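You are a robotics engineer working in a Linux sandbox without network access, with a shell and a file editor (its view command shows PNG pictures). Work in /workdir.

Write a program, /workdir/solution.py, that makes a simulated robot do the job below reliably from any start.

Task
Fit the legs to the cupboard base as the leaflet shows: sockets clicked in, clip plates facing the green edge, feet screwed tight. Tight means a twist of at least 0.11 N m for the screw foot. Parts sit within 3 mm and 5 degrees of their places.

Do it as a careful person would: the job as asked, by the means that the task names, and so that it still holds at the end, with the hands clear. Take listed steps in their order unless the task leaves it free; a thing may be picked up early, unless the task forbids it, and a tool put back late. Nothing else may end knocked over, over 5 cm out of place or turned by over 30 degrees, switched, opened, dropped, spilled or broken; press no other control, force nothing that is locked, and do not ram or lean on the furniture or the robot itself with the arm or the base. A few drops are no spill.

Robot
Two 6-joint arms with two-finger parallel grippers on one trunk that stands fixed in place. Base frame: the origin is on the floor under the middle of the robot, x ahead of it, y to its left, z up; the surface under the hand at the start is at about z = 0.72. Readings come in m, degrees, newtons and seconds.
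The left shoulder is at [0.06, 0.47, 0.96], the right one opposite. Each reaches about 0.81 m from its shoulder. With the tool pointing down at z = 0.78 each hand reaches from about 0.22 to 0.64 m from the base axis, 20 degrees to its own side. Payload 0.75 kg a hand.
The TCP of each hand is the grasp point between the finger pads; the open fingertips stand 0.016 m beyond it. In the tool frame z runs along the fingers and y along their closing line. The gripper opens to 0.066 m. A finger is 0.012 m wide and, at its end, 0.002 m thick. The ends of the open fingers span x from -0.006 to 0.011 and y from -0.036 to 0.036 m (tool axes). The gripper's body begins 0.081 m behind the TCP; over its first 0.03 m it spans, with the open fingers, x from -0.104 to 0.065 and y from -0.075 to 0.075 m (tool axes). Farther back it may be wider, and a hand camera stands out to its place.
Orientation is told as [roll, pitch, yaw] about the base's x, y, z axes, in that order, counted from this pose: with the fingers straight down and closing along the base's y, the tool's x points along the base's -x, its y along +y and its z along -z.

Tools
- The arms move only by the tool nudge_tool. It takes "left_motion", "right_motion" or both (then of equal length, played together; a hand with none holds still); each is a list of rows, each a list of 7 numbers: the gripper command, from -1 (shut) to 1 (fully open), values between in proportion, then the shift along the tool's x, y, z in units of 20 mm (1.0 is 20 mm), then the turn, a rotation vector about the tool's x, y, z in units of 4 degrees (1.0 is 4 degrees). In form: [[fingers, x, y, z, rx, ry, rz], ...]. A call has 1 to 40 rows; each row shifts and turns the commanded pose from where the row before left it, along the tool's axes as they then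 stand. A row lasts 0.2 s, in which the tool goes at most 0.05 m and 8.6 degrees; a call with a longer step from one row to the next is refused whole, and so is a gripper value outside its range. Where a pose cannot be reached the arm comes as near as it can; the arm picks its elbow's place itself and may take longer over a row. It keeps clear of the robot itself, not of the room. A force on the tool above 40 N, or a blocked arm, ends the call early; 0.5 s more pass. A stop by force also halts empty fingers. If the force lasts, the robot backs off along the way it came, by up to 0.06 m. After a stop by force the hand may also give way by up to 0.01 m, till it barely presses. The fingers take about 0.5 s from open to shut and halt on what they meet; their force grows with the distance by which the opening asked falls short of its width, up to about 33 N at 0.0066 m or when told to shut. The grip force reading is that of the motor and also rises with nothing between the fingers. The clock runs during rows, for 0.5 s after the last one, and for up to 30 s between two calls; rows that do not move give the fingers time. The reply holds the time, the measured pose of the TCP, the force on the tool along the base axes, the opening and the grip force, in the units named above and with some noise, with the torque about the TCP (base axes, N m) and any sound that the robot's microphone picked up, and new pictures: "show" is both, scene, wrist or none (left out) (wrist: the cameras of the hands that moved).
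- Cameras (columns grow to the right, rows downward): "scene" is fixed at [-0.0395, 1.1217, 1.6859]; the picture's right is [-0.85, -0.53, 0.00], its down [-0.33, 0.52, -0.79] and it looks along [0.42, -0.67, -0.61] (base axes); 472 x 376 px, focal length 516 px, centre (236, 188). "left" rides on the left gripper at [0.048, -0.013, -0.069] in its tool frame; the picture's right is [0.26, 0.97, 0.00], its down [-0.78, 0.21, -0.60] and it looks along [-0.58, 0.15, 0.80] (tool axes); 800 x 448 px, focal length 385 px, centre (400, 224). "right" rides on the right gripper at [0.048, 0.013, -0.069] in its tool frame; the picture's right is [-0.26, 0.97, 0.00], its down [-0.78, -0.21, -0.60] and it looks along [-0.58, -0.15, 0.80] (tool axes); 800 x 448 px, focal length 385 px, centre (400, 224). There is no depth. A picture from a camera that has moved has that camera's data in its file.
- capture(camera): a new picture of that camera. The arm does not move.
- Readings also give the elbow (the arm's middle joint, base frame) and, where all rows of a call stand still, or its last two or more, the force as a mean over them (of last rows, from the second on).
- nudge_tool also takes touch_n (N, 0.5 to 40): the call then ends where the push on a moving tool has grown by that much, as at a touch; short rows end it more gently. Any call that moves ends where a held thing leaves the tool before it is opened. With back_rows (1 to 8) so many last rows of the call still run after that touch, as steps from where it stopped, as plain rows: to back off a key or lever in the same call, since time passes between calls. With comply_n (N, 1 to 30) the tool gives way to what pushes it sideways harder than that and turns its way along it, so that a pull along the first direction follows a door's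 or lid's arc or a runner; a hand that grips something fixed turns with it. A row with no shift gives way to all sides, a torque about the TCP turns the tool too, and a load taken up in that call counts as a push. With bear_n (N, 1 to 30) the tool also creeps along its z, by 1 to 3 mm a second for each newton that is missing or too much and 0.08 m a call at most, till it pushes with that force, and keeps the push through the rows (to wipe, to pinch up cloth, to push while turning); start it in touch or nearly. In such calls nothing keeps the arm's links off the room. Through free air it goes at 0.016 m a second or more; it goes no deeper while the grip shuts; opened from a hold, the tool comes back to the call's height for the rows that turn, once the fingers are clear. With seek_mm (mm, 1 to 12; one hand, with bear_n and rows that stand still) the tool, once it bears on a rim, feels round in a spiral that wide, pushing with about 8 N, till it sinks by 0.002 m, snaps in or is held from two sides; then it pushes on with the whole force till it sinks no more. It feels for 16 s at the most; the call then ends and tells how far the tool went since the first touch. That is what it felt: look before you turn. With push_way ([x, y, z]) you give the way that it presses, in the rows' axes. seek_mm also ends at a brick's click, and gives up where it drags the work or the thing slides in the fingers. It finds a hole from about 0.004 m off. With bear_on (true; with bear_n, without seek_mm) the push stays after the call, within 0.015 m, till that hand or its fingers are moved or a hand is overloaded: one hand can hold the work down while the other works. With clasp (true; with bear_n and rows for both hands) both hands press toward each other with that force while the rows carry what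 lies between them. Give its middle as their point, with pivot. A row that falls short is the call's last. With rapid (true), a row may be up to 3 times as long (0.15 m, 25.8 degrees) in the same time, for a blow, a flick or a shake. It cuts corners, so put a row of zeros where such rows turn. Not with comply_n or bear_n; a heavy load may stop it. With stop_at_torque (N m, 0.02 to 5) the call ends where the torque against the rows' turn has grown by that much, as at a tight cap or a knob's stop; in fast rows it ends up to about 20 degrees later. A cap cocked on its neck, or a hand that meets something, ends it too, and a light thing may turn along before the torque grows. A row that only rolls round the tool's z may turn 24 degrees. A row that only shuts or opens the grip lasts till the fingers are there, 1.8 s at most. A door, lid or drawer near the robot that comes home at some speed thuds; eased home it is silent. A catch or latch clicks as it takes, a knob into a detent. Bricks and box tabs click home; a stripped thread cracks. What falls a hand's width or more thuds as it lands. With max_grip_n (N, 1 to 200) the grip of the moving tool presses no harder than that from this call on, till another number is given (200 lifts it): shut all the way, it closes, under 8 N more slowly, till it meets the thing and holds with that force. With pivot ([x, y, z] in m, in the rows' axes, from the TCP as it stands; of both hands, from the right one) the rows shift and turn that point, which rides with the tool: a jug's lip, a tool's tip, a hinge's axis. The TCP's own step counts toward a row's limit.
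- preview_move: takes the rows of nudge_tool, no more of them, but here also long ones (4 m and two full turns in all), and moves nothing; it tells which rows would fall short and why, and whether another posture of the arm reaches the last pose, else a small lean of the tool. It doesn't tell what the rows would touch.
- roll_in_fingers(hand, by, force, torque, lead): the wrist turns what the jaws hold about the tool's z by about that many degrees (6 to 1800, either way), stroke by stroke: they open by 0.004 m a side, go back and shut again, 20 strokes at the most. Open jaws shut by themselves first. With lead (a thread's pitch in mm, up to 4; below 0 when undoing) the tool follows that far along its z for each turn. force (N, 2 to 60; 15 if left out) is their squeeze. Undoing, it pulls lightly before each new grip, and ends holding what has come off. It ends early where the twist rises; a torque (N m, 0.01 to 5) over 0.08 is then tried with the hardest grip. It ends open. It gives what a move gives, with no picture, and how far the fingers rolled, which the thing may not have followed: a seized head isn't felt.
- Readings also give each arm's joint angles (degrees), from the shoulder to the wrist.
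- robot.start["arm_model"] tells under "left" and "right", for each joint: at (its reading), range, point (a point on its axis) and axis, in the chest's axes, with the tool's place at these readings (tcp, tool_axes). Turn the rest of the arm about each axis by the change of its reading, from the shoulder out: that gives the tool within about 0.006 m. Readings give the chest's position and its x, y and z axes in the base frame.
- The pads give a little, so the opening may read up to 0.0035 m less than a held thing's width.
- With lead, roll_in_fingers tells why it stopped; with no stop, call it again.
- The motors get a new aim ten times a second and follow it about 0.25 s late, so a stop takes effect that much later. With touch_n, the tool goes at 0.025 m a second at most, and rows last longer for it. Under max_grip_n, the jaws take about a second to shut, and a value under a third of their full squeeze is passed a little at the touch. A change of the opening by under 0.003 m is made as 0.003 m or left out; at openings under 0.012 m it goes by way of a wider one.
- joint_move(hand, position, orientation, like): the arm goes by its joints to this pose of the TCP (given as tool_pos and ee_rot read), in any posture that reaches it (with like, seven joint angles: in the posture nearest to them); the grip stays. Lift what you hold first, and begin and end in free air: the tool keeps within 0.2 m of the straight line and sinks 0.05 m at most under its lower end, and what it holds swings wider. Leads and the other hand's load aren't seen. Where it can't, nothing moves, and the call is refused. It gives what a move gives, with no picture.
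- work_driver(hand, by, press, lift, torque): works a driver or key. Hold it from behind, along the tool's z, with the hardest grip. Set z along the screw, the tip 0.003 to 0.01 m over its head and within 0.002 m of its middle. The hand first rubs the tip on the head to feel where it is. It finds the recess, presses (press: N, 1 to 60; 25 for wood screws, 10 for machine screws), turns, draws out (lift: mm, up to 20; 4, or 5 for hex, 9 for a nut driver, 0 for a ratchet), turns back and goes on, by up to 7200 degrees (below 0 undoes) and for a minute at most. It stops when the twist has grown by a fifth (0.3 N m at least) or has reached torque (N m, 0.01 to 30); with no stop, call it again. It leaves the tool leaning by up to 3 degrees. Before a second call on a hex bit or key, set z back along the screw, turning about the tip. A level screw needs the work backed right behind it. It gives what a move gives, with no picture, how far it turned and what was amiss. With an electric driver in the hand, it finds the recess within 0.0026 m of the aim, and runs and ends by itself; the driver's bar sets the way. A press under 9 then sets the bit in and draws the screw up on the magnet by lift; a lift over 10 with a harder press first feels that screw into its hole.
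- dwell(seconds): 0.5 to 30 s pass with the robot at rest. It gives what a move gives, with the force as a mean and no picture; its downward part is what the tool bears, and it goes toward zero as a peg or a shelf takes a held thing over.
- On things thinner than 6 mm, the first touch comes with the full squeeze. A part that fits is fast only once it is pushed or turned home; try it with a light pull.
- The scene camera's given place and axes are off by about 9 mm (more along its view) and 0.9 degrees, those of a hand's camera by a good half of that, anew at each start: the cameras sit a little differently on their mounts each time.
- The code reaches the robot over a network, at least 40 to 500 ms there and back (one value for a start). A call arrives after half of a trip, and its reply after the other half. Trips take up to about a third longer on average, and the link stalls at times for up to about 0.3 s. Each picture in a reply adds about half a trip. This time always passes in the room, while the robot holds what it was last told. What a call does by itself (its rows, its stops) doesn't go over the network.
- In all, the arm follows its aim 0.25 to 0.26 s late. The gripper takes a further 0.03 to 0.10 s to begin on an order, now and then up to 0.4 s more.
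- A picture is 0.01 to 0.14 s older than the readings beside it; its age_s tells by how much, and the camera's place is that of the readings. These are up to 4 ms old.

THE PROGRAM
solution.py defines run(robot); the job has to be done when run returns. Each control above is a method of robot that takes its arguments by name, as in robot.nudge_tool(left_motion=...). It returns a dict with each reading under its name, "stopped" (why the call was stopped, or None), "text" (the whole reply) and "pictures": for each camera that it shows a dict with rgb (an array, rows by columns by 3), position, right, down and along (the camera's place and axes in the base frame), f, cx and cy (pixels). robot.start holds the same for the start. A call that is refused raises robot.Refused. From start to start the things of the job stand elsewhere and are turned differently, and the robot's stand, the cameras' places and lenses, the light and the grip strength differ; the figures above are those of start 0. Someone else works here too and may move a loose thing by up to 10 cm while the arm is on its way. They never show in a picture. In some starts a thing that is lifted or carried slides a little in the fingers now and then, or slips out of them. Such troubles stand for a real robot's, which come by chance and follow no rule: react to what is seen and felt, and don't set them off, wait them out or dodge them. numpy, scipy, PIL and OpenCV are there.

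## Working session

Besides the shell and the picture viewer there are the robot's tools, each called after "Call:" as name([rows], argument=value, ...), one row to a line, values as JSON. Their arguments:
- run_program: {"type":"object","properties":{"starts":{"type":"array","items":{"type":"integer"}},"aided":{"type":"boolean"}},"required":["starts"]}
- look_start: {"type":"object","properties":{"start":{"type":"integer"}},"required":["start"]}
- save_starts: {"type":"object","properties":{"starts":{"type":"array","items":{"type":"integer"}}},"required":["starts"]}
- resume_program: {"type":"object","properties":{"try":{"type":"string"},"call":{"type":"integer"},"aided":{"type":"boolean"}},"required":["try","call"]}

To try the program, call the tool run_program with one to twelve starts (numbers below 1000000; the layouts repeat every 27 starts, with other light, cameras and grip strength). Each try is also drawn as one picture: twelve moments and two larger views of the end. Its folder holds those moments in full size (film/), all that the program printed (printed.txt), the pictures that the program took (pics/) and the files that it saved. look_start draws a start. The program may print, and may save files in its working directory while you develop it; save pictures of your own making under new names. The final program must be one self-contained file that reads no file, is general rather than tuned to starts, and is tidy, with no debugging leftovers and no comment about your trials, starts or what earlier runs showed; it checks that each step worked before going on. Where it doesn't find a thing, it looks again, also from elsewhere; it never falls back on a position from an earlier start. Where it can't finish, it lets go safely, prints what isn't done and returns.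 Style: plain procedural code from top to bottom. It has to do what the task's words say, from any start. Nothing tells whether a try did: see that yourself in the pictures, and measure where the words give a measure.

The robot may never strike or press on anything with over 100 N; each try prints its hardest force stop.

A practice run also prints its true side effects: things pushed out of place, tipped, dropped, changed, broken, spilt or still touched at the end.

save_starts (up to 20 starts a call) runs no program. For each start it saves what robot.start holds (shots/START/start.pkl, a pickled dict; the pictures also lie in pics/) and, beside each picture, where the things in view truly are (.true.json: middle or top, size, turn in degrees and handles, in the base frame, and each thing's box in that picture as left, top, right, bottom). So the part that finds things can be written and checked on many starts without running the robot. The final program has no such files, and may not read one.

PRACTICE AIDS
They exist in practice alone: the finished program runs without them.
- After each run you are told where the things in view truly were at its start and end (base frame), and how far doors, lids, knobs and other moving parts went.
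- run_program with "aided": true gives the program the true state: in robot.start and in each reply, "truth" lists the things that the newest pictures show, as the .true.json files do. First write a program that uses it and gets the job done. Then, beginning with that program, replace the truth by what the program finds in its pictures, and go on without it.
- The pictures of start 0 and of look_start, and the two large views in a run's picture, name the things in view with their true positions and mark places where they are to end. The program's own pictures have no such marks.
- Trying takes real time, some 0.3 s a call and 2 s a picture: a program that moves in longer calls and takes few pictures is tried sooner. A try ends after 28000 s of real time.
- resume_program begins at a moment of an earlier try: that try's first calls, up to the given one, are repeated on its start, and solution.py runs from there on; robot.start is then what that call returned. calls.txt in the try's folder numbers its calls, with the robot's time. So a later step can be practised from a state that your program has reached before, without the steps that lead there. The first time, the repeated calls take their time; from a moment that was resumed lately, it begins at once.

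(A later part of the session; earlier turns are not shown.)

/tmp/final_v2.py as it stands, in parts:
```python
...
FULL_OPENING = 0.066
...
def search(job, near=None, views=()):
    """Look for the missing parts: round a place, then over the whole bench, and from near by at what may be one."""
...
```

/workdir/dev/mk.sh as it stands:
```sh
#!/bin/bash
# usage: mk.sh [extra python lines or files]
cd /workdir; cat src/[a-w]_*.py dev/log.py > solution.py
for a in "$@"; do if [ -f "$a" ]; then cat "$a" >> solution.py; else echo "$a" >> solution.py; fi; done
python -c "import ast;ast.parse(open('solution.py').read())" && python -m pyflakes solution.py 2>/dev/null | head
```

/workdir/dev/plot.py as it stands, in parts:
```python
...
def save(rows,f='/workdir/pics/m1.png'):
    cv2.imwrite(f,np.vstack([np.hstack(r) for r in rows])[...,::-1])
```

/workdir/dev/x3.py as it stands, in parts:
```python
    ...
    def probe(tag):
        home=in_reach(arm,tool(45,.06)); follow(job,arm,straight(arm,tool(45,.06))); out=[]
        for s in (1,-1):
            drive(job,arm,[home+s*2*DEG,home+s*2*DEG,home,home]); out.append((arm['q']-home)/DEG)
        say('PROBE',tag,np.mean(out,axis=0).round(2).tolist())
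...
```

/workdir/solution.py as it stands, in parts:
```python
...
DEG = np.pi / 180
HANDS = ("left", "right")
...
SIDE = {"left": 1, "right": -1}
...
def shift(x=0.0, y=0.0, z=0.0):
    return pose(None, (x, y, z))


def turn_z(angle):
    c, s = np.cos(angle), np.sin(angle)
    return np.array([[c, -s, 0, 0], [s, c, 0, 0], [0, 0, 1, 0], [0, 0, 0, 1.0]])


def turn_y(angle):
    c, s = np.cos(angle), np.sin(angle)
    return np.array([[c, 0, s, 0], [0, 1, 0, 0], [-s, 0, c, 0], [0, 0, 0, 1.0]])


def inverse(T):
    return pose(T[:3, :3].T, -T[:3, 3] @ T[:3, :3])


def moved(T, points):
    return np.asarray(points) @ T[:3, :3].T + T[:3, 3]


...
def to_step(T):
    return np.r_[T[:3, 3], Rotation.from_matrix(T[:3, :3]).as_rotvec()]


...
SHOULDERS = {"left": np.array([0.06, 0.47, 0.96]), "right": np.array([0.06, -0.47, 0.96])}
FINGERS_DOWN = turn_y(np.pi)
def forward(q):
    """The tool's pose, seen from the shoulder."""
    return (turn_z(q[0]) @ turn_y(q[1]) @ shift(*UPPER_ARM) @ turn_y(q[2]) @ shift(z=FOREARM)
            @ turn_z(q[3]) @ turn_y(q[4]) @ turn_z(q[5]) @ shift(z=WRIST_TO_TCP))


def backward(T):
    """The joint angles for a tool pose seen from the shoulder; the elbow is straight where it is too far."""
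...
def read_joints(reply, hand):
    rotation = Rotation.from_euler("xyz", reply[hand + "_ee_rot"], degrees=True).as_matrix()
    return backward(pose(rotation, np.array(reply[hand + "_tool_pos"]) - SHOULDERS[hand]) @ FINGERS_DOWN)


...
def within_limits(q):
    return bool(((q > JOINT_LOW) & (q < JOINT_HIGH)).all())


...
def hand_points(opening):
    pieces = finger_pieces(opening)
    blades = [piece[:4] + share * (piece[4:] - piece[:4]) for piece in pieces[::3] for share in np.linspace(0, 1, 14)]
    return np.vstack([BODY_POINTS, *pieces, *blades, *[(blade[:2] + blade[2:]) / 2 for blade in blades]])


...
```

View /workdir/runs/034_start233/film.png

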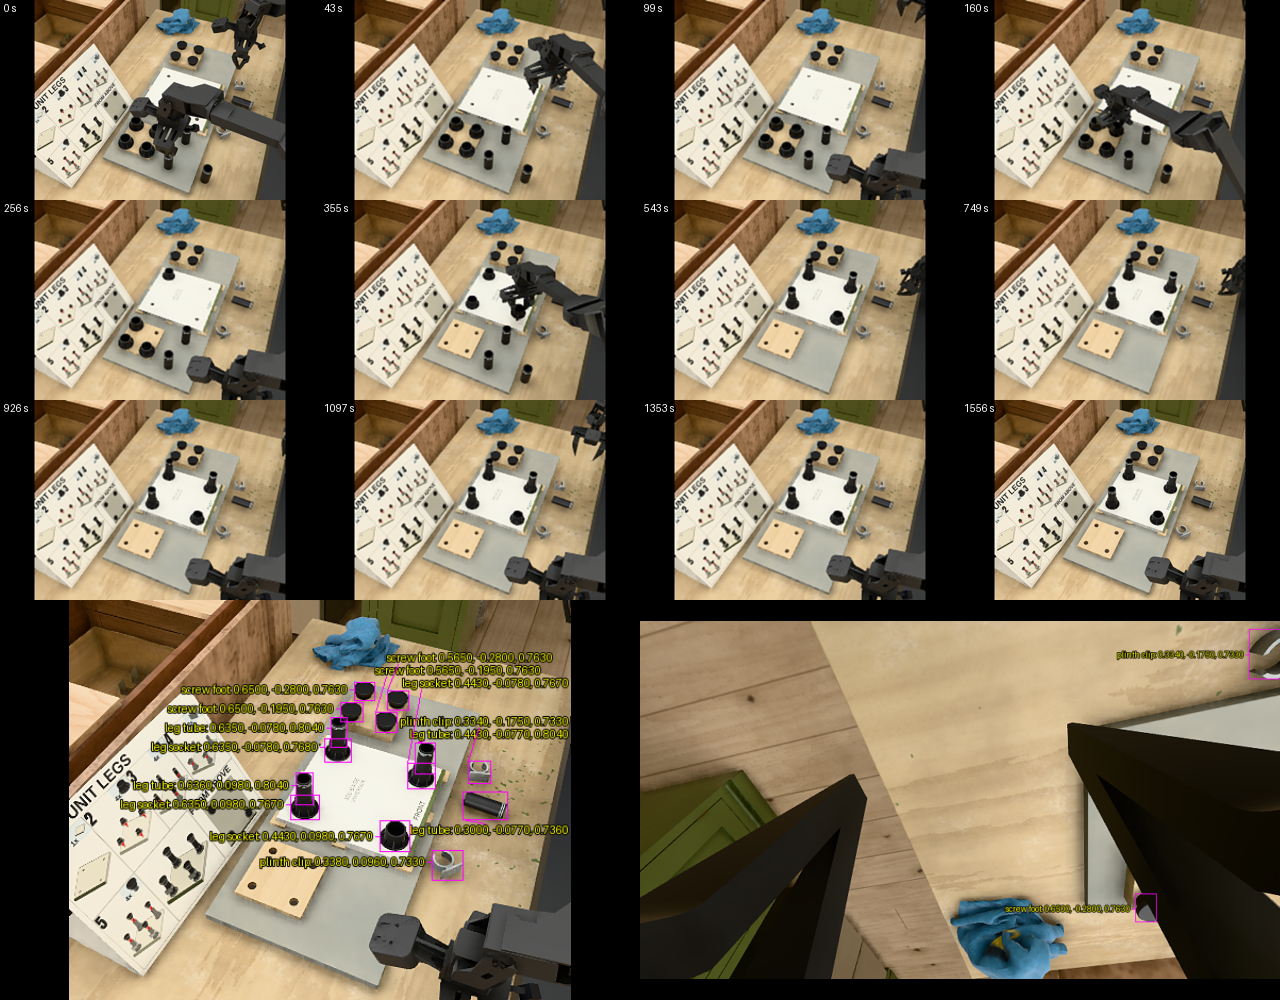

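```bash
cd /workdir; sed -n 1,150p src/g_plan.py
```

```text
# ---------------------------------------------------------------- choosing grasps and ways

# For each kind: the height on its axis at which it is gripped, its width there, and the opening that goes round it.
GRIPS = {"socket": (0.034, 0.04, 0.06), "tube": (0.062, 0.032, 0.052),
         "clip": (0.014, 0.041, 0.064), "foot": (0.04, 0.05, 0.066)}
# Makeshift grips, to take an awkward part to a better place: the point, the turn of the closing line from y about z and
# about x, the width there, and the least and most that the fingers may be tilted from the part's axis.
MAKESHIFTS = {"socket": [((0, 0, 0.012), 0, 0, 0.058, 60, 180), ((0, 0, 0.03), 0, 0, 0.04, 0, 100)],
              "tube": [((0, 0, z), 0, 0, 0.032, 0, 180) for z in (0.02, 0.0425, 0.065)],
              "clip": [((0, 0, 0.009), side, 0, 0.041, 0, 180) for side in (-35, 0, 35, 145, 180, 215)]
              + [((0.028, 0, 0.014), side, roll, width, 0, 180)
                 for side in (0, 180) for roll, width in ((0, 0.0434), (90, 0.026))]
              + [((0.0061, y, 0.01), side, 0, 0.0474, 0, 110) for y in (-0.0125, 0.0125) for side in (-90, 90)],
              "foot": [((0, 0, 0.012), 0, 0, 0.0232, 100, 180), ((0, 0, 0.041), 0, 0, 0.05, 0, 140),
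                       ((0, 0, 0.023), 0, 90, 0.046, 0, 0)]}
# How a part may be set down on the way: its rank, best first, its slant and spin, and the height it tumbles from.
RELAYS = {"socket": [(0, 0, 0, 0), (1, 108, 0, 0), (2, 180, 0, 0)],
          "tube": [(0, 0, 0, 0), (1, 90, 0, 0), (2, 180, 0, 0)],
          "clip": [(0, 0, 0, 0), (1, 90, 0, 0), (2, 90, 90, 0), (2, 90, 270, 0), (2, 90, 180, 0), (2, 170, 180, 0)],
          "foot": [(0, 0, 0, 0), (1, 71, 0, 0), (2, 100, 0, 0.004), (3, 180, 0, 0)]}
MAP_CELL, MAP_CORNER, MAP_SIZE = 0.002, np.array([-0.6, -0.8]), (480, 800)
MARGINS = ((0.01, 0.0), (0.006, 0.7), (0.004, 2.0), (0.0, 8.0))
SPINS = np.array([turn_z(spin * DEG) for spin in range(0, 360, 10)])
RELAY_SPOTS = [(-0.03, 0), (-0.09, 0), (0.02, 0), (-0.04, 0.05), (-0.04, -0.05),
               (-0.215, 0), (-0.215, 0.08), (-0.215, -0.08), (-0.215, 0.16), (-0.215, -0.16),
               (-0.215, 0.3), (-0.215, -0.3), (-0.08, 0.21), (-0.08, -0.21), (-0.11, 0.29), (-0.11, -0.29)]


def spaced(low, high):
    return np.linspace(low, high, int(np.ceil((high - low) / 0.012)) + 1)


def shell_points(xs, ys, zs):
    points = block(spaced(*xs), spaced(*ys), spaced(*zs))
    return points[((points == points.min(axis=0)) | (points == points.max(axis=0))).any(axis=1)]


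BODY_POINTS = np.vstack([shell_points((-0.036, 0.036), (-0.078, 0.078), (-0.12, -0.078)),
                         shell_points((-0.106, 0.067), (-0.036, 0.036), (-0.14, -0.078)),
                         shell_points((0.032, 0.068), (-0.034, 0.034), (-0.08, -0.06)),
                         shell_points((-0.04, 0.04), (-0.04, 0.04), (-0.23, -0.14))])


def hand_points(opening):
    pieces = finger_pieces(opening)
    blades = [piece[:4] + share * (piece[4:] - piece[:4]) for piece in pieces[::3] for share in np.linspace(0, 1, 14)]
    return np.vstack([BODY_POINTS, *pieces, *blades, *[(blade[:2] + blade[2:]) / 2 for blade in blades]])


def terrain(job, without=None):
    """Maps of how high things stand, widened by several margins."""
    if "bare" not in job:
        points = block(*[MAP_CORNER[i] + MAP_CELL * np.arange(MAP_SIZE[i]) for i in (0, 1)], (0,)).reshape(*MAP_SIZE, 3)
        at_robot = 0.78 * (points[..., 0] < job["right"]["model"][6] + 0.14)
        job["bare"] = np.max([ground_under(points), clutter_at(points), at_robot], axis=0).astype(np.float32)
    heights = job["bare"].copy()
    pieces = [moved(part["pose"], piece)
              for part in job["parts"] if part is not without for piece in PIECES[part["kind"]]]
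    for piece in sorted(pieces, key=lambda points: points[:, 2].max()):
        cells = np.round((piece[:, :2] - MAP_CORNER) / MAP_CELL).astype(np.int32)
        cv2.fillConvexPoly(heights, cv2.convexHull(cells[:, ::-1].copy()), float(piece[:, 2].max()))
    return [widened(heights, round(margin / MAP_CELL)) + margin / 4 for margin, _ in MARGINS]


def heights_at(heights, points):
    i, j = np.clip(np.round((points[:, :2] - MAP_CORNER) / MAP_CELL).astype(int), 0, np.array(MAP_SIZE) - 1).T
    return heights[i, j]


def crowding(maps, points):
    """The cost of how near the points come to things; endless where they are inside."""
    for heights, (_, cost) in zip(maps, MARGINS):
        if (points[:, 2] > heights_at(heights, points)).all():
            return cost
    return np.inf


def strain(q):
    """The cost of a posture that is twisted, stooping, or near a straight elbow or wrist."""
    if not within_limits(q):
        return np.inf
    shoulder, elbow, roll, wrist, twist = q[1:] / DEG
    near_limits = np.maximum(0, [(shoulder - 62) / 3, (shoulder - 65) / 1.4, (40 - elbow) / 14, (33 - elbow) / 3,
                                 (35 - wrist) / 12])
    return length([*near_limits, roll / 60, twist / 130]) ** 2


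def cheapest(arm, maps, points, tools, rise=0.04):
    """Of several tool poses the one that is easiest to reach and roomiest, with its cost."""
    best = (np.inf, None)
    costs = [strain(joints_for(arm["model"], tool)) + (tool[2, 1] / 0.3) ** 2 + (max(0, tool[2, 2] + 0.5) / 0.06) ** 2
             for tool in tools]
    for index in np.argsort(costs):
        cost, tool = costs[index], tools[index]
        if cost >= best[0]:
            break
        if all(within_limits(joints_for(arm["model"], near)) for near in (shift(z=rise) @ tool, backed_off(arm, tool))):
            cost += crowding(maps, moved(tool, points))
            best = min(best, (cost, tool), key=lambda pair: pair[0])
    return best


@cache
def swept_points(opening):
    """The open hand on its way in along the fingers."""
    points = hand_points(opening)
    return np.vstack([points - (0, 0, back) for back in (0, BACK_OFF / 2, BACK_OFF)])


def new_grasp(centre, tilt, short, width, opening, cost):
    tool = centre @ aimed(0, tilt * DEG) @ shift(*-PAD) @ shift(z=-short)
    return {"tool": tool, "width": width, "opening": opening, "cost": cost}


@cache
def grasps(kind, makeshift):
    """The ways to grip a part, with the tool's pose in its frame. A grip by the very fingertips reaches farther."""
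    height, width, opening = GRIPS[kind]
    if makeshift:
        return grasps(kind, False) + [
            new_grasp(shift(*point) @ turn_z(side * DEG) @ from_step([0, 0, 0, roll * DEG, 0, 0]), tilt, short, across,
                      min(across + 0.012, FULL_OPENING), 6 + short * 600)
            for point, side, roll, across, least, most in MAKESHIFTS[kind] for short in (0, 0.005)
            for tilt in range(-180, 180, 10) if least <= abs(tilt) <= most]
    if kind == "clip":
        choices = [(toward + side, tilt, higher, 0, (side / 20) ** 2 + (tilt / 15) ** 2 + higher * 400)
                   for toward, side, tilt, higher in product((0, 180), (-16, 0, 16), range(-30, 31, 10), (0, 0.004))]
    else:
        choices = [(0, tilt, 0, 0, (tilt / 40) ** 2)
                   for tilt in range(-140, 141, 5) if kind != "socket" or abs(tilt) <= 100]
        choices += [(0, tilt, higher, short, (tilt / 40) ** 2 + cost)
                    for tilt in np.arange(45, 61, 2.5) if kind != "foot"
                    for higher, short, cost in ((0.002, 0.005, 3), (0.004, 0.007, 10))]
    return [new_grasp(shift(z=height + higher) @ turn_z(toward * DEG), tilt, short, width, opening, cost)
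            for toward, tilt, higher, short, cost in choices]


def spun(kind, T, grasp):
    """The tool's poses for one grasp on a part, but for those from below; round parts can be gripped from any side."""
    if kind == "clip":
        tools = (T @ grasp)[None]
    else:
        tools = T @ turn_z(heading(T[2, :2]) - heading(grasp[:3, 1]) + np.pi / 2) @ SPINS @ grasp
    return tools[(tools[:, 2, 2] < -0.33) & (np.abs(tools[:, 2, 1]) < 0.75)]


def all_keys(kind, makeshift=False):
    return list(product(HANDS, range(len(grasps(kind, makeshift)))))
```

```bash
cd /workdir; python - <<'EOF'
from PIL import Image
ims=[Image.open(f'runs/034_start233/pics/{n}.png').convert('RGB').resize((600,336)) for n in ('269_left','274_left','276_left','280_right','285_right','286_right')]
W=Image.new('RGB',(1800,672))
for i,im in enumerate(ims): W.paste(im,((i%3)*600,(i//3)*336))
W.save('/tmp/m233.png')
EOF
dev/mk.sh "DEV['until']=('clip',2)" "_bring=bring
def bring(job,kind,leg):
    DEV['n']=DEV.get('n',0)+1
    if DEV['n']>12: raise Skip()
    return _bring(job,kind,leg)"; tail -6 solution.py
```

```text
DEV['until']=('clip',2)
_bring=bring
def bring(job,kind,leg):
    DEV['n']=DEV.get('n',0)+1
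    if DEV['n']>12: raise Skip()
    return _bring(job,kind,leg)
```

View /tmp/m233.png

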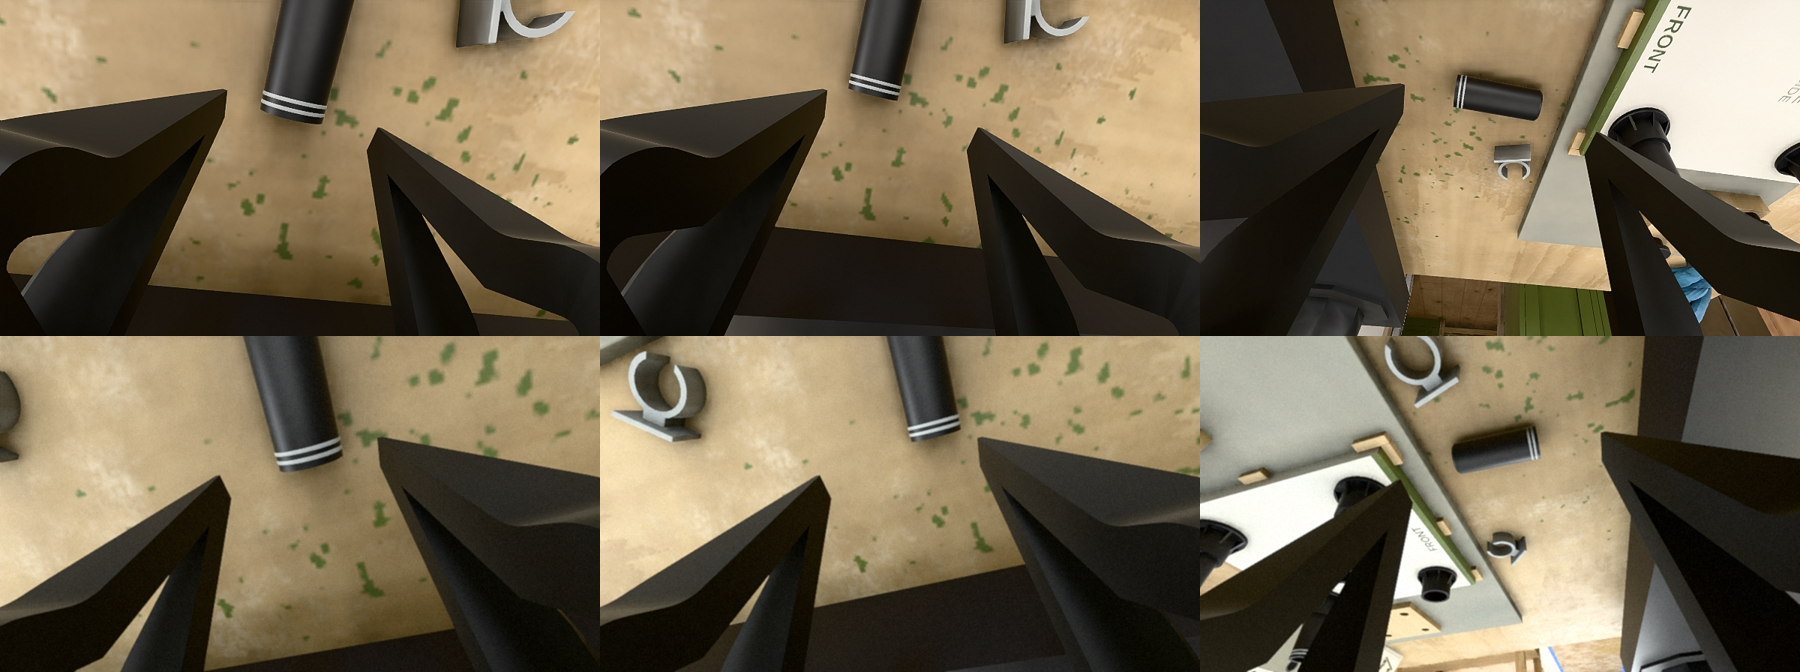

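Call:
run_program(starts=[233], aided=true)

```text
start 233: the program ran to its end; ended at 632 s after 247 calls; force stops 0; side effects: none; picture: runs/035_start233/film.png
truly, at the start (base frame, m): leg tube middle [0.453, 0.201, 0.78], turned -100.0 degrees; leg tube middle [0.474, 0.319, 0.78], turned -63.0 degrees; leg tube middle [0.3, -0.077, 0.736], turned -94.0 degrees; leg tube middle [0.342, 0.307, 0.762], turned -163.0 degrees; plinth clip middle [0.338, 0.096, 0.733], turned -131.0 degrees; plinth clip middle [0.334, -0.175, 0.733], turned -165.0 degrees; leg socket middle [0.65, 0.215, 0.761], turned -90.0 degrees; leg socket middle [0.65, 0.3, 0.761], turned -90.0 degrees; leg socket middle [0.565, 0.215, 0.761], turned -90.0 degrees; leg socket middle [0.565, 0.3, 0.761], turned -90.0 degrees; screw foot middle [0.65, -0.195, 0.763], turned -90.0 degrees; screw foot middle [0.65, -0.28, 0.763], turned -90.0 degrees; screw foot middle [0.565, -0.195, 0.763], turned -90.0 degrees; screw foot middle [0.565, -0.28, 0.763], turned -90.0 degrees; cupboard base panel middle [0.54, 0.01, 0.747], turned -90.0 degrees; leg kit board middle [0.54, 0.01, 0.742], turned -90.0 degrees
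truly, at the end (base frame, m): leg tube middle [0.635, -0.077, 0.804], turned -159.0 degrees; leg tube middle [0.635, 0.1, 0.804], turned 10.0 degrees; leg tube middle [0.3, -0.077, 0.736], turned -94.0 degrees; leg tube middle [0.443, -0.077, 0.804], turned -105.0 degrees; plinth clip middle [0.338, 0.096, 0.733], turned -131.0 degrees; plinth clip middle [0.334, -0.175, 0.733], turned -165.0 degrees; leg socket middle [0.635, 0.099, 0.768], turned -78.0 degrees; leg socket middle [0.443, -0.077, 0.767], turned -134.0 degrees; leg socket middle [0.443, 0.098, 0.767], turned -119.0 degrees; leg socket middle [0.635, -0.078, 0.767], turned -132.0 degrees; screw foot middle [0.65, -0.195, 0.763], turned -90.0 degrees; screw foot middle [0.65, -0.28, 0.763], turned -90.0 degrees; screw foot middle [0.565, -0.195, 0.763], turned -90.0 degrees; screw foot middle [0.565, -0.28, 0.763], turned -90.0 degrees
Not done: tube on the front left leg, clip on the front right leg, clip on the front left leg, foot on the back right leg, foot on the back left leg, foot on the front right leg, foot on the front left leg
```

```bash
cd /workdir; cp /tmp/final_v2.py solution.py; grep -n "STEP tube 3" -A 70 runs/035_start233/say.txt | cut -c1-330; grep FOUND runs/035_start233/say.txt | head -1
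```

```text
275:STEP tube 3
276-  state 211
277-PLAN tube [-95.9  88.1] cpu 2.8 left cost 13.4 w32 tilt 19 lean 89 from [-240.3  -86.9  735.6] relay None
278-#212 restate t498 moved [ 0.1 -0.1  0.1  0.   0.3  0. ] 
279-#213 travel<take_hold<bring l t504 n29 [-277.7  -85.4  790.3] q [-77  54  57  21  64  99] F [ 0 -3  2] w51.9  
280-  see sight_resting<take_hold<bring tube leg None ok worth 0.94 185/190 moved [ 0.7 -0.2 -1.   0.3 -0.4  0.2] lean 89.1 TRUE [-240  -87  736] tilt 89 yaw -94.0 err [ 0.4 -0.1 -1.4]
281-#214 take_hold<bring<bring l t506 n4 [-269.7  -89.   772.2] q [-76  57  55  21  63  98] F [-3 13  4] w51.9  
282-#215 take_hold<bring<bring l t508 n8 [-269.5  -89.5  772.1] q [-76  57  55  21  63  98] F [-3 13  4] w51.9  ["left hand out of reach, approached as far as the arm can: row 2 (row 2: the arm would meet the robot's body; short by 0.005 m and 0.0 degrees)"]
283-#216 ease<draw_back<take_hold l t509 n2 [-267.9  -91.5  774.1] q [-76  57  54  22  63  98] F [ 0  2 -1] w51.9  
284-#217 set_fingers<draw_back<take_hold l t510 n1 [-267.7  -91.7  774.4] q [-76  57  54  22  63  98] F [ 0  1 -2] w51.9  
285-#218 draw_back<take_hold<bring l t513 n12 [-285.9  -92.3  837.2] q [-78  50  55  21  68  98] F [  3 -12  -2] w51.9  
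286-#219 travel<look<look_again l t518 n19 [-246.3   22.9  914.6] q [-60  24  84  -5  62  38] F [ 4 -7  0] w66.0  
287-#220 travel<look<look_again l t522 n13 [-339.7  -39.9  913.2] q [-78  30  75   9  66 -44] F [-2  9 -1] w66.0  
288-  see sight_resting<look_again<find_again tube leg None ok worth 0.70 141/196 moved [ 0.1 -0.6  0.1 -0.9  0.9 -0.3] lean 88.2 TRUE [-240  -87  736] tilt 89 yaw -94.0 err [ 0.5 -0.7 -1.3]
289-PLAN tube [-95.9  88.1] cpu 3.0 right cost 16.7 w32 tilt 18 lean 88 from [-239.5  -87.7  734.7] relay None
290-#221 restate t526 moved [-0.  -0.   0.1  0.  -0.1 -0. ] 
291-#222 travel<park<travel l t532 n25 [-281.7  456.1  981. ] q [  0 -29 131  -1  77   1] F [ 5 -1  1] w66.0  
292-#223 travel<take_hold<bring r t540 n34 [-276.8  -80.6  790.5] q [ 72  31 102 -25  44 -85] F [ 0 -1  2] w51.9  
293-  see sight_resting<take_hold<bring tube leg None ok worth 0.91 190/198 moved [ 0.4  1.  -1.7  0.7 -1.1  0.4] lean 89.2 TRUE [-240  -87  736] tilt 89 yaw -94.0 err [ 1.   0.3 -2.9]
294-#224 take_hold<bring<bring r t541 n4 [-273.2  -82.   774.7] q [ 71  33 102 -26  42 -84] F [0 1 3] w51.9  ["right hand out of reach, approached as far as the arm can: row 3 (row 3: the arm would meet the robot's body; short by 0.006 m and 0.0 degrees)"]
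295-#225 ease<draw_back<take_hold r t542 n2 [-271.3  -79.8  777. ] q [ 71  33 102 -27  43 -84] F [-1 -5  0] w51.9  
296-#226 set_fingers<draw_back<take_hold r t544 n1 [-271.1  -79.6  777.3] q [ 71  33 102 -27  43 -84] F [-1 -4  0] w51.9  
297-#227 draw_back<take_hold<bring r t547 n12 [-287.1  -72.5  836.6] q [ 73  26 100 -23  51 -86] F [ 0 -2 -4] w51.9  
298-#228 travel<look<look_again r t552 n19 [-262.4 -196.8  909.6] q [ 49   2 118   8  53 -42] F [ 4  5 -1] w65.8  
299-#229 travel<look<look_again r t555 n13 [-345.6 -113.9  910.1] q [ 74   7 110  -9  55  51] F [-1 -6  0] w65.8  
300-  see sight_resting<look_again<find_again tube leg None FAILED worth 0.44 117/198 moved [ 0.1  1.1  1.3 -0.5  1.8  0.4] lean 87.4 TRUE [-240  -87  736] tilt 89 yaw -94.0 err [ 1.1  1.3 -1.7]
301-SEARCH find_again<take_hold<bring [-239.   -86.7  733.1]
302-#230 travel<park<travel r t560 n18 [-278.2 -478.4  986.1] q [  0 -28 130   0  78   0] F [6 1 1] w65.8  
303-#231 travel<look<looks_with l t566 n23 [-232.1   59.1  954.8] q [-59  23  76   1  78  47] F [-4  8 -2] w66.0  
304-#232 travel<look<looks_with l t569 n12 [-341.1   62.3  915. ] q [-73   8 109   4  46  -8] F [ 3 -7  0] w66.0  
305-#233 travel<look<looks_with l t573 n12 [-381.9  -70.5  954.6] q [-80  40  49   1  90 -59] F [-1  8 -1] w66.0  
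306-#234 travel<park<travel l t579 n26 [-279.8  454.6  979.9] q [  0 -29 131  -1  77   0] F [6 0 3] w66.0  
307-#235 travel<look<looks_with r t584 n19 [-250.  -226.   952.5] q [ 48   0 110   0  69 -49] F [-3 -4 -1] w65.8  
308-#236 travel<look<looks_with r t587 n11 [-360.7 -218.1  913.4] q [ 68 -15 136  -3  44  12] F [ 4  6 -1] w65.8  
309-#237 travel<look<looks_with r t590 n12 [-380.9  -80.8  952.5] q [76 12 94  0 73 64] F [-1 -7 -2] w65.8  
310-  see sight_resting<detect_on_legs<search tube leg 3 FAILED worth -0.89 9/150 moved [-0.9  0.  -6.4 -0.  -1.1 -0. ] lean 1.1 TRUE [-97 -87 804] tilt 1 yaw -105.0 err [  0.1 175.1  -7.9]
311-  DETECT 237 6 cpu 2 tube lean 88 TRUE [-240  -87  736] tilt 89 yaw -94.0 err [ 0.8 -0.1  0. ]
312-FOUND [] f[ 110 -291  763]1 f[ 110 -205  763]1 f[  23 -204  765]2 f[  25 -290  763]1 c[-201   86  730]1 c[-205 -185  731]1 t[-239  -87  736]88
313-PLAN tube [-95.9  88.1] cpu 2.8 left cost 12.7 w32 tilt 18 lean 88 from [-239.2  -87.1  736. ] relay None
314-#238 restate t597 moved [-0.  -0.  -0.1  0.7  0.8  0. ] 
315-#239 travel<park<travel r t602 n19 [-278.5 -478.3  985.5] q [  0 -28 130   0  78   0] F [6 0 1] w65.8  
316-#240 travel<take_hold<bring l t610 n34 [-277.3  -84.1  791. ] q [-77  54  57  21  64  99] F [-2 11  2] w51.9  
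317-  see sight_resting<take_hold<bring tube leg None ok worth 0.94 186/190 moved [-0.2 -0.4 -1.6 -1.1 -0.6  0.2] lean 89.1 TRUE [-240  -87  736] tilt 89 yaw -94.0 err [ 0.6 -0.4 -1.5]
318-#241 take_hold<bring<bring l t611 n4 [-271.9  -83.6  773.2] q [-76  55  57  21  62  98] F [0 0 2] w51.9  ["left hand out of reach, approached as far as the arm can: row 3 (row 3: the arm would meet the robot's body; short by 0.003 m and 0.0 degrees)"]
319-#242 ease<draw_back<take_hold l t613 n2 [-270.6  -84.9  774.4] q [-76  55  57  21  62  98] F [-1  7 -1] w51.9  
320-#243 set_fingers<draw_back<take_hold l t614 n1 [-270.5  -86.   775.3] q [-76  55  57  21  62  98] F [-1  7  0] w51.9  
321-#244 draw_back<take_hold<bring l t617 n12 [-290.6  -84.3  830.7] q [-78  49  58  21  68  97] F [ 0  0 -4] w51.9  
322-#245 travel<look<look_again l t622 n18 [-249.8   26.1  911.7] q [-61  24  85  -5  62  38] F [ 5 -8 -1] w66.0  
323-#246 travel<look<look_again l t625 n13 [-344.1  -41.   911.9] q [-78  30  74   9  67 -44] F [-1 10 -2] w66.0  
324-  see sight_resting<look_again<find_again tube leg None ok worth 0.72 141/195 moved [-0.1 -0.3  0.3 -1.1  1.1 -0.5] lean 88.1 TRUE [-240  -87  736] tilt 89 yaw -94.0 err [ 0.5 -0.7 -1.2]
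325-GAVE UP tube 3
326-#247 travel<park l t631 n25 [-285.5  459.1  982. ] q [  1 -30 132  -1  78   1] F [5 0 0] w66.0  
FOUND [] f[ 110 -290  763]1 f[ 110 -205  763]1 s[ 25 205 761]0 f[  25 -205  763]1 s[ 25 290 761]1 f[  25 -290  763]1 s[110 205 761]0 s[110 290 761]0 t[-198  297  763]0 t[-66 309 781]0 t[-87 191 780]0 t[-240  -87  736]89 c[-202   86  731]1 c[-205 -185  731]1
```

```bash
cd /workdir; grep -n "def aimed" -A6 src/*.py; grep -n "^SHOULDERS\|^FINGERS_DOWN\|^TABLE_Z\|^PANEL_Z" src/*.py; grep -n "def true_tool" -A8 src/*.py;  grep -n "def joints_for" -A14 src/*.py; cat > /tmp/probe.py <<'EOF'

import pickle
def run(robot):
    out=[]; rng=np.random.default_rng(0)
    for hand in HANDS:
        now=shift(*SHOULDERS[hand])@forward(read_joints(robot.start,hand)); n=0
        while n<170:
            x,y=rng.uniform(.17,.33),rng.uniform(-.15,.42)*SIDE[hand]
            R=turn_z(rng.uniform(0,2*np.pi))@turn_y(rng.uniform(0,50)*DEG)@turn_z(rng.uniform(0,2*np.pi))@FINGERS_DOWN
            if abs(R[2,1])>.5: continue
            top,low=shift(x,y,.93)@R,shift(x,y,.70)@R
            qs=[backward(inverse(shift(*SHOULDERS[hand]))@T) for T in (top,low)]
            if not all(within_limits(q) and abs(q[3])<70*DEG and q[4]>20*DEG for q in qs): continue
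            pts=moved(shift(x,y,.74)@R,hand_points(.052))
            if not (pts[:,0]<.24).any(): continue
            q0=read_joints(robot.start,hand)
            poses=[now]+[shift(*SHOULDERS[hand])@forward(q0+(qs[0]-q0)*s) for s in np.linspace(0,1,9)[1:]]+[low]
            rows=[[1.0,*(to_step(inverse(A)@B)/np.repeat([.02,4*DEG],3)).tolist()] for A,B in zip(poses,poses[1:])]
            try: text=robot.preview_move(**{hand+'_motion':rows})['text']
            except robot.Refused as e: text='REFUSED '+str(e)
            out.append((hand,top,low,text)); n+=1
    pickle.dump(out,open('probe.pkl','wb'))
    for o in out[:3]: print(o[3][:400])
EOF
cat src/[a-w]_*.py /tmp/probe.py > solution.py
```

```text
src/a_math.py:120:def aimed(toward, tilt):
src/a_math.py-121-    """Fingers that lean from straight down by tilt toward a heading, and close along a level line."""
src/a_math.py-122-    return turn_z(toward) @ turn_y(-tilt) @ FINGERS_DOWN
src/a_math.py-123-
src/a_math.py-124-
src/a_math.py-125-def read_joints(reply, hand):
src/a_math.py-126-    rotation = Rotation.from_euler("xyz", reply[hand + "_ee_rot"], degrees=True).as_matrix()
src/a_math.py:89:SHOULDERS = {"left": np.array([0.06, 0.47, 0.96]), "right": np.array([0.06, -0.47, 0.96])}
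src/a_math.py:90:FINGERS_DOWN = turn_y(np.pi)
src/b_shapes.py:17:TABLE_Z, BOARD_Z, PANEL_Z = 0.72, 0.738, 0.756
src/a_math.py:137:def true_tool(model, q):
src/a_math.py-138-    sag = np.array([0, model[15], model[16], 0, model[17], 0])
src/a_math.py-139-    return shift(*model[6:9]) @ forward(q + model[:6] + sag * weight_on(q))
src/a_math.py-140-
src/a_math.py-141-
src/a_math.py-142-def true_camera(model, mount, q):
src/a_math.py-143-    return true_tool(model, q) @ mount @ from_step(model[9:15])
src/a_math.py-144-
src/a_math.py-145-
src/a_math.py:146:def joints_for(model, tool):
src/a_math.py-147-    q = backward(shift(*-model[6:9]) @ tool) - model[:6]
src/a_math.py-148-    return q - np.array([0, model[15], model[16], 0, model[17], 0]) * weight_on(q)
src/a_math.py-149-
```

Call:
resume_program(try="035_start233", call=1)

```text
start 233: the program ran to its end; ended at 120 s after 340 calls; force stops 0; side effects: none; picture: runs/036_start233/film.png
truly, at the start (base frame, m): leg tube middle [0.453, 0.201, 0.78], turned -100.0 degrees; leg tube middle [0.474, 0.319, 0.78], turned -63.0 degrees; leg tube middle [0.3, -0.077, 0.736], turned -94.0 degrees; leg tube middle [0.342, 0.307, 0.762], turned -163.0 degrees; plinth clip middle [0.338, 0.096, 0.733], turned -131.0 degrees; plinth clip middle [0.334, -0.175, 0.733], turned -165.0 degrees; leg socket middle [0.65, 0.215, 0.761], turned -90.0 degrees; leg socket middle [0.65, 0.3, 0.761], turned -90.0 degrees; leg socket middle [0.565, 0.215, 0.761], turned -90.0 degrees; leg socket middle [0.565, 0.3, 0.761], turned -90.0 degrees; screw foot middle [0.65, -0.195, 0.763], turned -90.0 degrees; screw foot middle [0.65, -0.28, 0.763], turned -90.0 degrees; screw foot middle [0.565, -0.195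, 0.763], turned -90.0 degrees; screw foot middle [0.565, -0.28, 0.763], turned -90.0 degrees; cupboard base panel middle [0.54, 0.01, 0.747], turned -90.0 degrees; leg kit board middle [0.54, 0.01, 0.742], turned -90.0 degrees
truly, at the end (base frame, m): leg tube middle [0.453, 0.201, 0.78], turned -100.0 degrees; leg tube middle [0.474, 0.319, 0.78], turned -63.0 degrees; leg tube middle [0.3, -0.077, 0.736], turned -94.0 degrees; leg tube middle [0.342, 0.307, 0.762], turned -163.0 degrees; plinth clip middle [0.338, 0.096, 0.733], turned -131.0 degrees; plinth clip middle [0.334, -0.175, 0.733], turned -165.0 degrees; leg socket middle [0.65, 0.215, 0.761], turned -90.0 degrees; leg socket middle [0.65, 0.3, 0.761], turned -90.0 degrees; leg socket middle [0.565, 0.215, 0.761], turned -90.0 degrees; leg socket middle [0.565, 0.3, 0.761], turned -90.0 degrees; screw foot middle [0.65, -0.195, 0.763], turned -90.0 degrees; screw foot middle [0.65, -0.28, 0.763], turned -90.0 degrees; screw foot middle [0.565, -0.195, 0.763], turned -90.0 degrees; screw foot middle [0.565, -0.28, 0.763], turned -90.0 degrees; cupboard base panel middle [0.54, 0.01, 0.747], turned -90.0 degrees; leg kit board middle [0.54, 0.01, 0.742], turned -90.0 degrees
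left hand would fall short: row 7, 8, 9 (row 7: the arm would meet the other arm; short by 0.026 m and 2.0 degrees; another posture of the arm reaches the last pose)
every row is in reach
every row is in reach
```

```bash
cd /workdir; cp /tmp/final_v2.py solution.py; python - <<'EOF'
import pickle,re,collections
out=pickle.load(open('runs/036_start233/probe.pkl','rb'))
c=collections.Counter(re.sub(r'[-0-9.]+','N',o[3])[:260] for o in out)
for k,v in c.most_common(8): print(v,repr(k))
EOF
```

```text
130 'every row is in reach'
48 "right hand would fall short: row N (row N: the arm would meet the robot's body; short by N m and N degrees; no clear posture reaches the last pose from here; it does with the tool turned by [N, N, N] degrees about the base axes)"
39 "left hand would fall short: row N (row N: the arm would meet the robot's body; short by N m and N degrees; no clear posture reaches the last pose from here)"
39 "right hand would fall short: row N (row N: the arm would meet the robot's body; short by N m and N degrees; no clear posture reaches the last pose from here)"
32 "left hand would fall short: row N (row N: the arm would meet the robot's body; short by N m and N degrees; no clear posture reaches the last pose from here; it does with the tool turned by [N, N, N] degrees about the base axes)"
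22 'left hand would fall short: row N, N, N (row N: the arm would meet the other arm; short by N m and N degrees; another posture of the arm reaches the last pose)'
9 'left hand would fall short: row N, N, N (row N: the arm would meet the other arm; short by N m and N degrees; no clear posture reaches the last pose from here; it does with the tool turned by [N, N, N] degrees about the base axes)'
6 'left hand would fall short: row N, N (row N: the arm would meet the other arm; short by N m and N degrees; another posture of the arm reaches the last pose)'
```

```bash
cd /workdir; cat > /tmp/t91.py <<'EOF'
import pickle,re,numpy as np
exec(open('/tmp/final_v2.py').read())
import matplotlib; matplotlib.use('Agg'); import matplotlib.pyplot as plt
out=pickle.load(open('runs/036_start233/probe.pkl','rb'))
hit=[];free=[]
for hand,top,low,text in out:
    m=re.search(r"row 9 \(row 9: the arm would meet the robot's body; short by ([0-9.]+) m",text)
    if m: hit.append((hand,shift(z=float(m[1]))@low))
    elif text=='every row is in reach': free.append((hand,low))
pickle.dump((hit,free),open('/tmp/hitfree.pkl','wb'))
print(len(hit),len(free))
P=hand_points(FULL_OPENING)
fig,ax=plt.subplots(1,3,figsize=(18,6))
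for X0,a in zip((.18,.20,.22),ax):
    for S,c in ((hit,'r'),(free,'g')):
        ys=[];zs=[]
        for h,T in S:
            p=moved(T,P); p=p[p[:,0]<X0]
            if len(p): k=p[:,2].argmin(); ys.append(p[k,1]); zs.append(p[k,2])
            elif c=='r': ys.append(T[1,3]); zs.append(1.0)
        a.scatter(ys,zs,c=c,s=12)
    a.set_title(str(X0)); a.grid()
plt.tight_layout(); plt.savefig('/tmp/p.png',dpi=80)
EOF
python /tmp/t91.py
```

```text
Traceback (most recent call last):
  File "/tmp/t91.py", line 3, in <module>
    import matplotlib; matplotlib.use('Agg'); import matplotlib.pyplot as plt
    ^^^^^^^^^^^^^^^^^
ModuleNotFoundError: No module named 'matplotlib'
```

View /tmp/p.png

```text
The path /tmp/p.png does not exist. Please provide a valid path.
```

```bash
cd /workdir; cat > /tmp/t91.py <<'EOF'
import pickle,re,numpy as np
exec(open('/tmp/final_v2.py').read())
np.set_printoptions(suppress=True,precision=1,linewidth=200)
out=pickle.load(open('runs/036_start233/probe.pkl','rb'))
hit=[];free=[]
for hand,top,low,text in out:
    m=re.search(r"row 9 \(row 9: the arm would meet the robot's body; short by ([0-9.]+) m",text)
    if m: hit.append((hand,shift(z=float(m[1]))@low))
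    elif text=='every row is in reach': free.append((hand,low))
pickle.dump((hit,free),open('/tmp/hitfree.pkl','wb'))
print(len(hit),len(free))
P=hand_points(FULL_OPENING)
def dist(p,X0,Z0):
    d=np.c_[p[:,0]-X0,p[:,2]-Z0]; s=np.linalg.norm(np.maximum(d,0),axis=1)+np.minimum(d.max(axis=1),0); k=s.argmin(); return s[k],k
HP=[moved(T,P) for h,T in hit]; FP=[moved(T,P) for h,T in free]
res=[]
for X0 in np.arange(.10,.25,.01):
    for Z0 in np.arange(.70,.86,.01):
        d=np.array([dist(p,X0,Z0)[0] for p in HP]); med=np.median(d); f=np.array([dist(p,X0,Z0)[0] for p in FP])
        res.append((np.mean(np.abs(d-med))+np.maximum(0,med-f).mean(),X0,Z0,med))
res.sort()
for r in res[:6]: print(np.array(r)*1e3)
_,X0,Z0,med=res[0]
rows=[]
for (h,T),p in zip(hit,HP):
    d,k=dist(p,X0,Z0); rows.append((d*1e3,h[0],p[k]*1e3,P[k]*1e3,T[:3,3]*1e3))
rows.sort(key=lambda r:r[0])
for r in rows[:6]+rows[6:-14:14]+rows[-14:]: print('%.0f'%r[0],*r[1:])
print('free',np.sort([dist(p,X0,Z0)[0]*1e3 for p in FP])[:15])
EOF
python /tmp/t91.py
```

```text
163 130
[  7.6 190.  850.  -20.1]
[  7.6 200.  860.  -30.1]
[  7.6 180.  840.  -10.1]
[  7.8 170.  830.   -0.1]
[  7.9 190.  860.  -25.8]
[  7.9 180.  850.  -15.8]
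-51 r [115.3  70.7 799.4] [-106.   36.  -78.] [247.  86. 767.]
-49 r [134.1 -27.6 801.1] [-106.  -36.  -78.] [268.7 -10.3 816. ]
-47 r [136.9  22.1 802.9] [-106.   36.  -78.] [269.3  23.1 770. ]
-43 r [146.  -63.3 806.5] [-106.   24.  -78.] [241.9 -25.9 721. ]
-43 r [ 146.1 -235.8  807. ] [-94.5 -36.  -78. ] [ 242.9 -258.9  727. ]
-41 r [ 148.2 -284.1  808.9] [-94.5 -36.  -78. ] [ 231.  -300.1  713. ]
-41 r [ 122.8 -198.5  809. ] [-106.  -36.  -78.] [ 253.5 -196.5  770. ]
-31 r [147.7   2.8 818.5] [-36. -78. -78.] [257.8  29.8 794. ]
-27 r [ 160.7 -111.1  823.3] [-106.   24.  -78.] [ 284.4 -150.4  791. ]
-25 r [144.9 -41.2 825. ] [ 8.6 34.6 17.2] [171.7 -59.1 848. ]
-22 r [ 158.2 -113.6  827.6] [-1.4 34.6 17.2] [ 179.5 -128.9  856. ]
-21 r [ 148.8 -374.3  829.5] [-1.4 33.  17.2] [ 185.6 -379.7  828. ]
-19 r [ 170.8 -194.2  831.2] [  9.9 -37.3  11. ] [ 209.  -200.1  842. ]
-16 l [157.1 130.6 833.6] [ 8.6 33.  17.2] [190.  111.7 837. ]
-15 l [171.4 372.4 835. ] [ -1.4 -33.   17.2] [205.6 367.8 849. ]
-13 l [176.5 -81.4 834.9] [-8.  42.8 -1.3] [207.5 -50.8 836. ]
-12 l [177.7 205.2 836.1] [-19.  -56.4 -32.2] [201.1 149.8 805. ]
-12 l [178.3 109.4 833.4] [ 13.6 -45.5  -7.5] [222.5 122.5 820. ]
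-12 l [178.3 -59.8 834.2] [-16.8  53.7 -26. ] [229.6 -29.5 817. ]
-12 l [178.4 273.7 835.5] [ 14.9  48.2 -13.6] [220.  258.1 808. ]
-12 l [178.4 189.3 833.9] [13.6 45.5 -7.5] [214.6 161.9 818. ]
-11 l [178.6 116.9 835.1] [ -5.8 -40.    4.9] [218.4 110.  840. ]
-11 l [178.6  60.5 834.3] [11.1 40.   4.9] [219.2  63.3 844. ]
-11 l [149.2 218.6 838.7] [-1.4 34.6 17.2] [172.1 194.1 858. ]
-11 l [178.8 -10.  835.9] [ 17.4 -53.7 -26. ] [238.1   6.2 827. ]
-11 l [179.3 250.1 833.4] [ -5.8 -40.    4.9] [212.5 226.5 835. ]
-11 l [179.4 186.7 834.1] [ -3.6 -37.3  11. ] [213.5 172.5 847. ]
-10 l [180.  112.8 838.1] [  3.1 -37.3  11. ] [217.3 102.8 844. ]
-7 l [183.  272.4 808.1] [-106.  -36.  -78.] [289.3 257.2 724. ]
4 l [175.1 427.  854.5] [ -1.4 -33.   17.2] [199.3 398.9 858. ]
6 l [184.6 430.3 856.2] [ -1.4 -33.   17.2] [212.7 409.  868. ]
free [-37.6 -37.4 -34.7 -27.7 -26.7 -25.6 -24.8 -22.1 -21.4 -20.2 -17.6 -17.4 -17.1 -16.4 -15.7]
```

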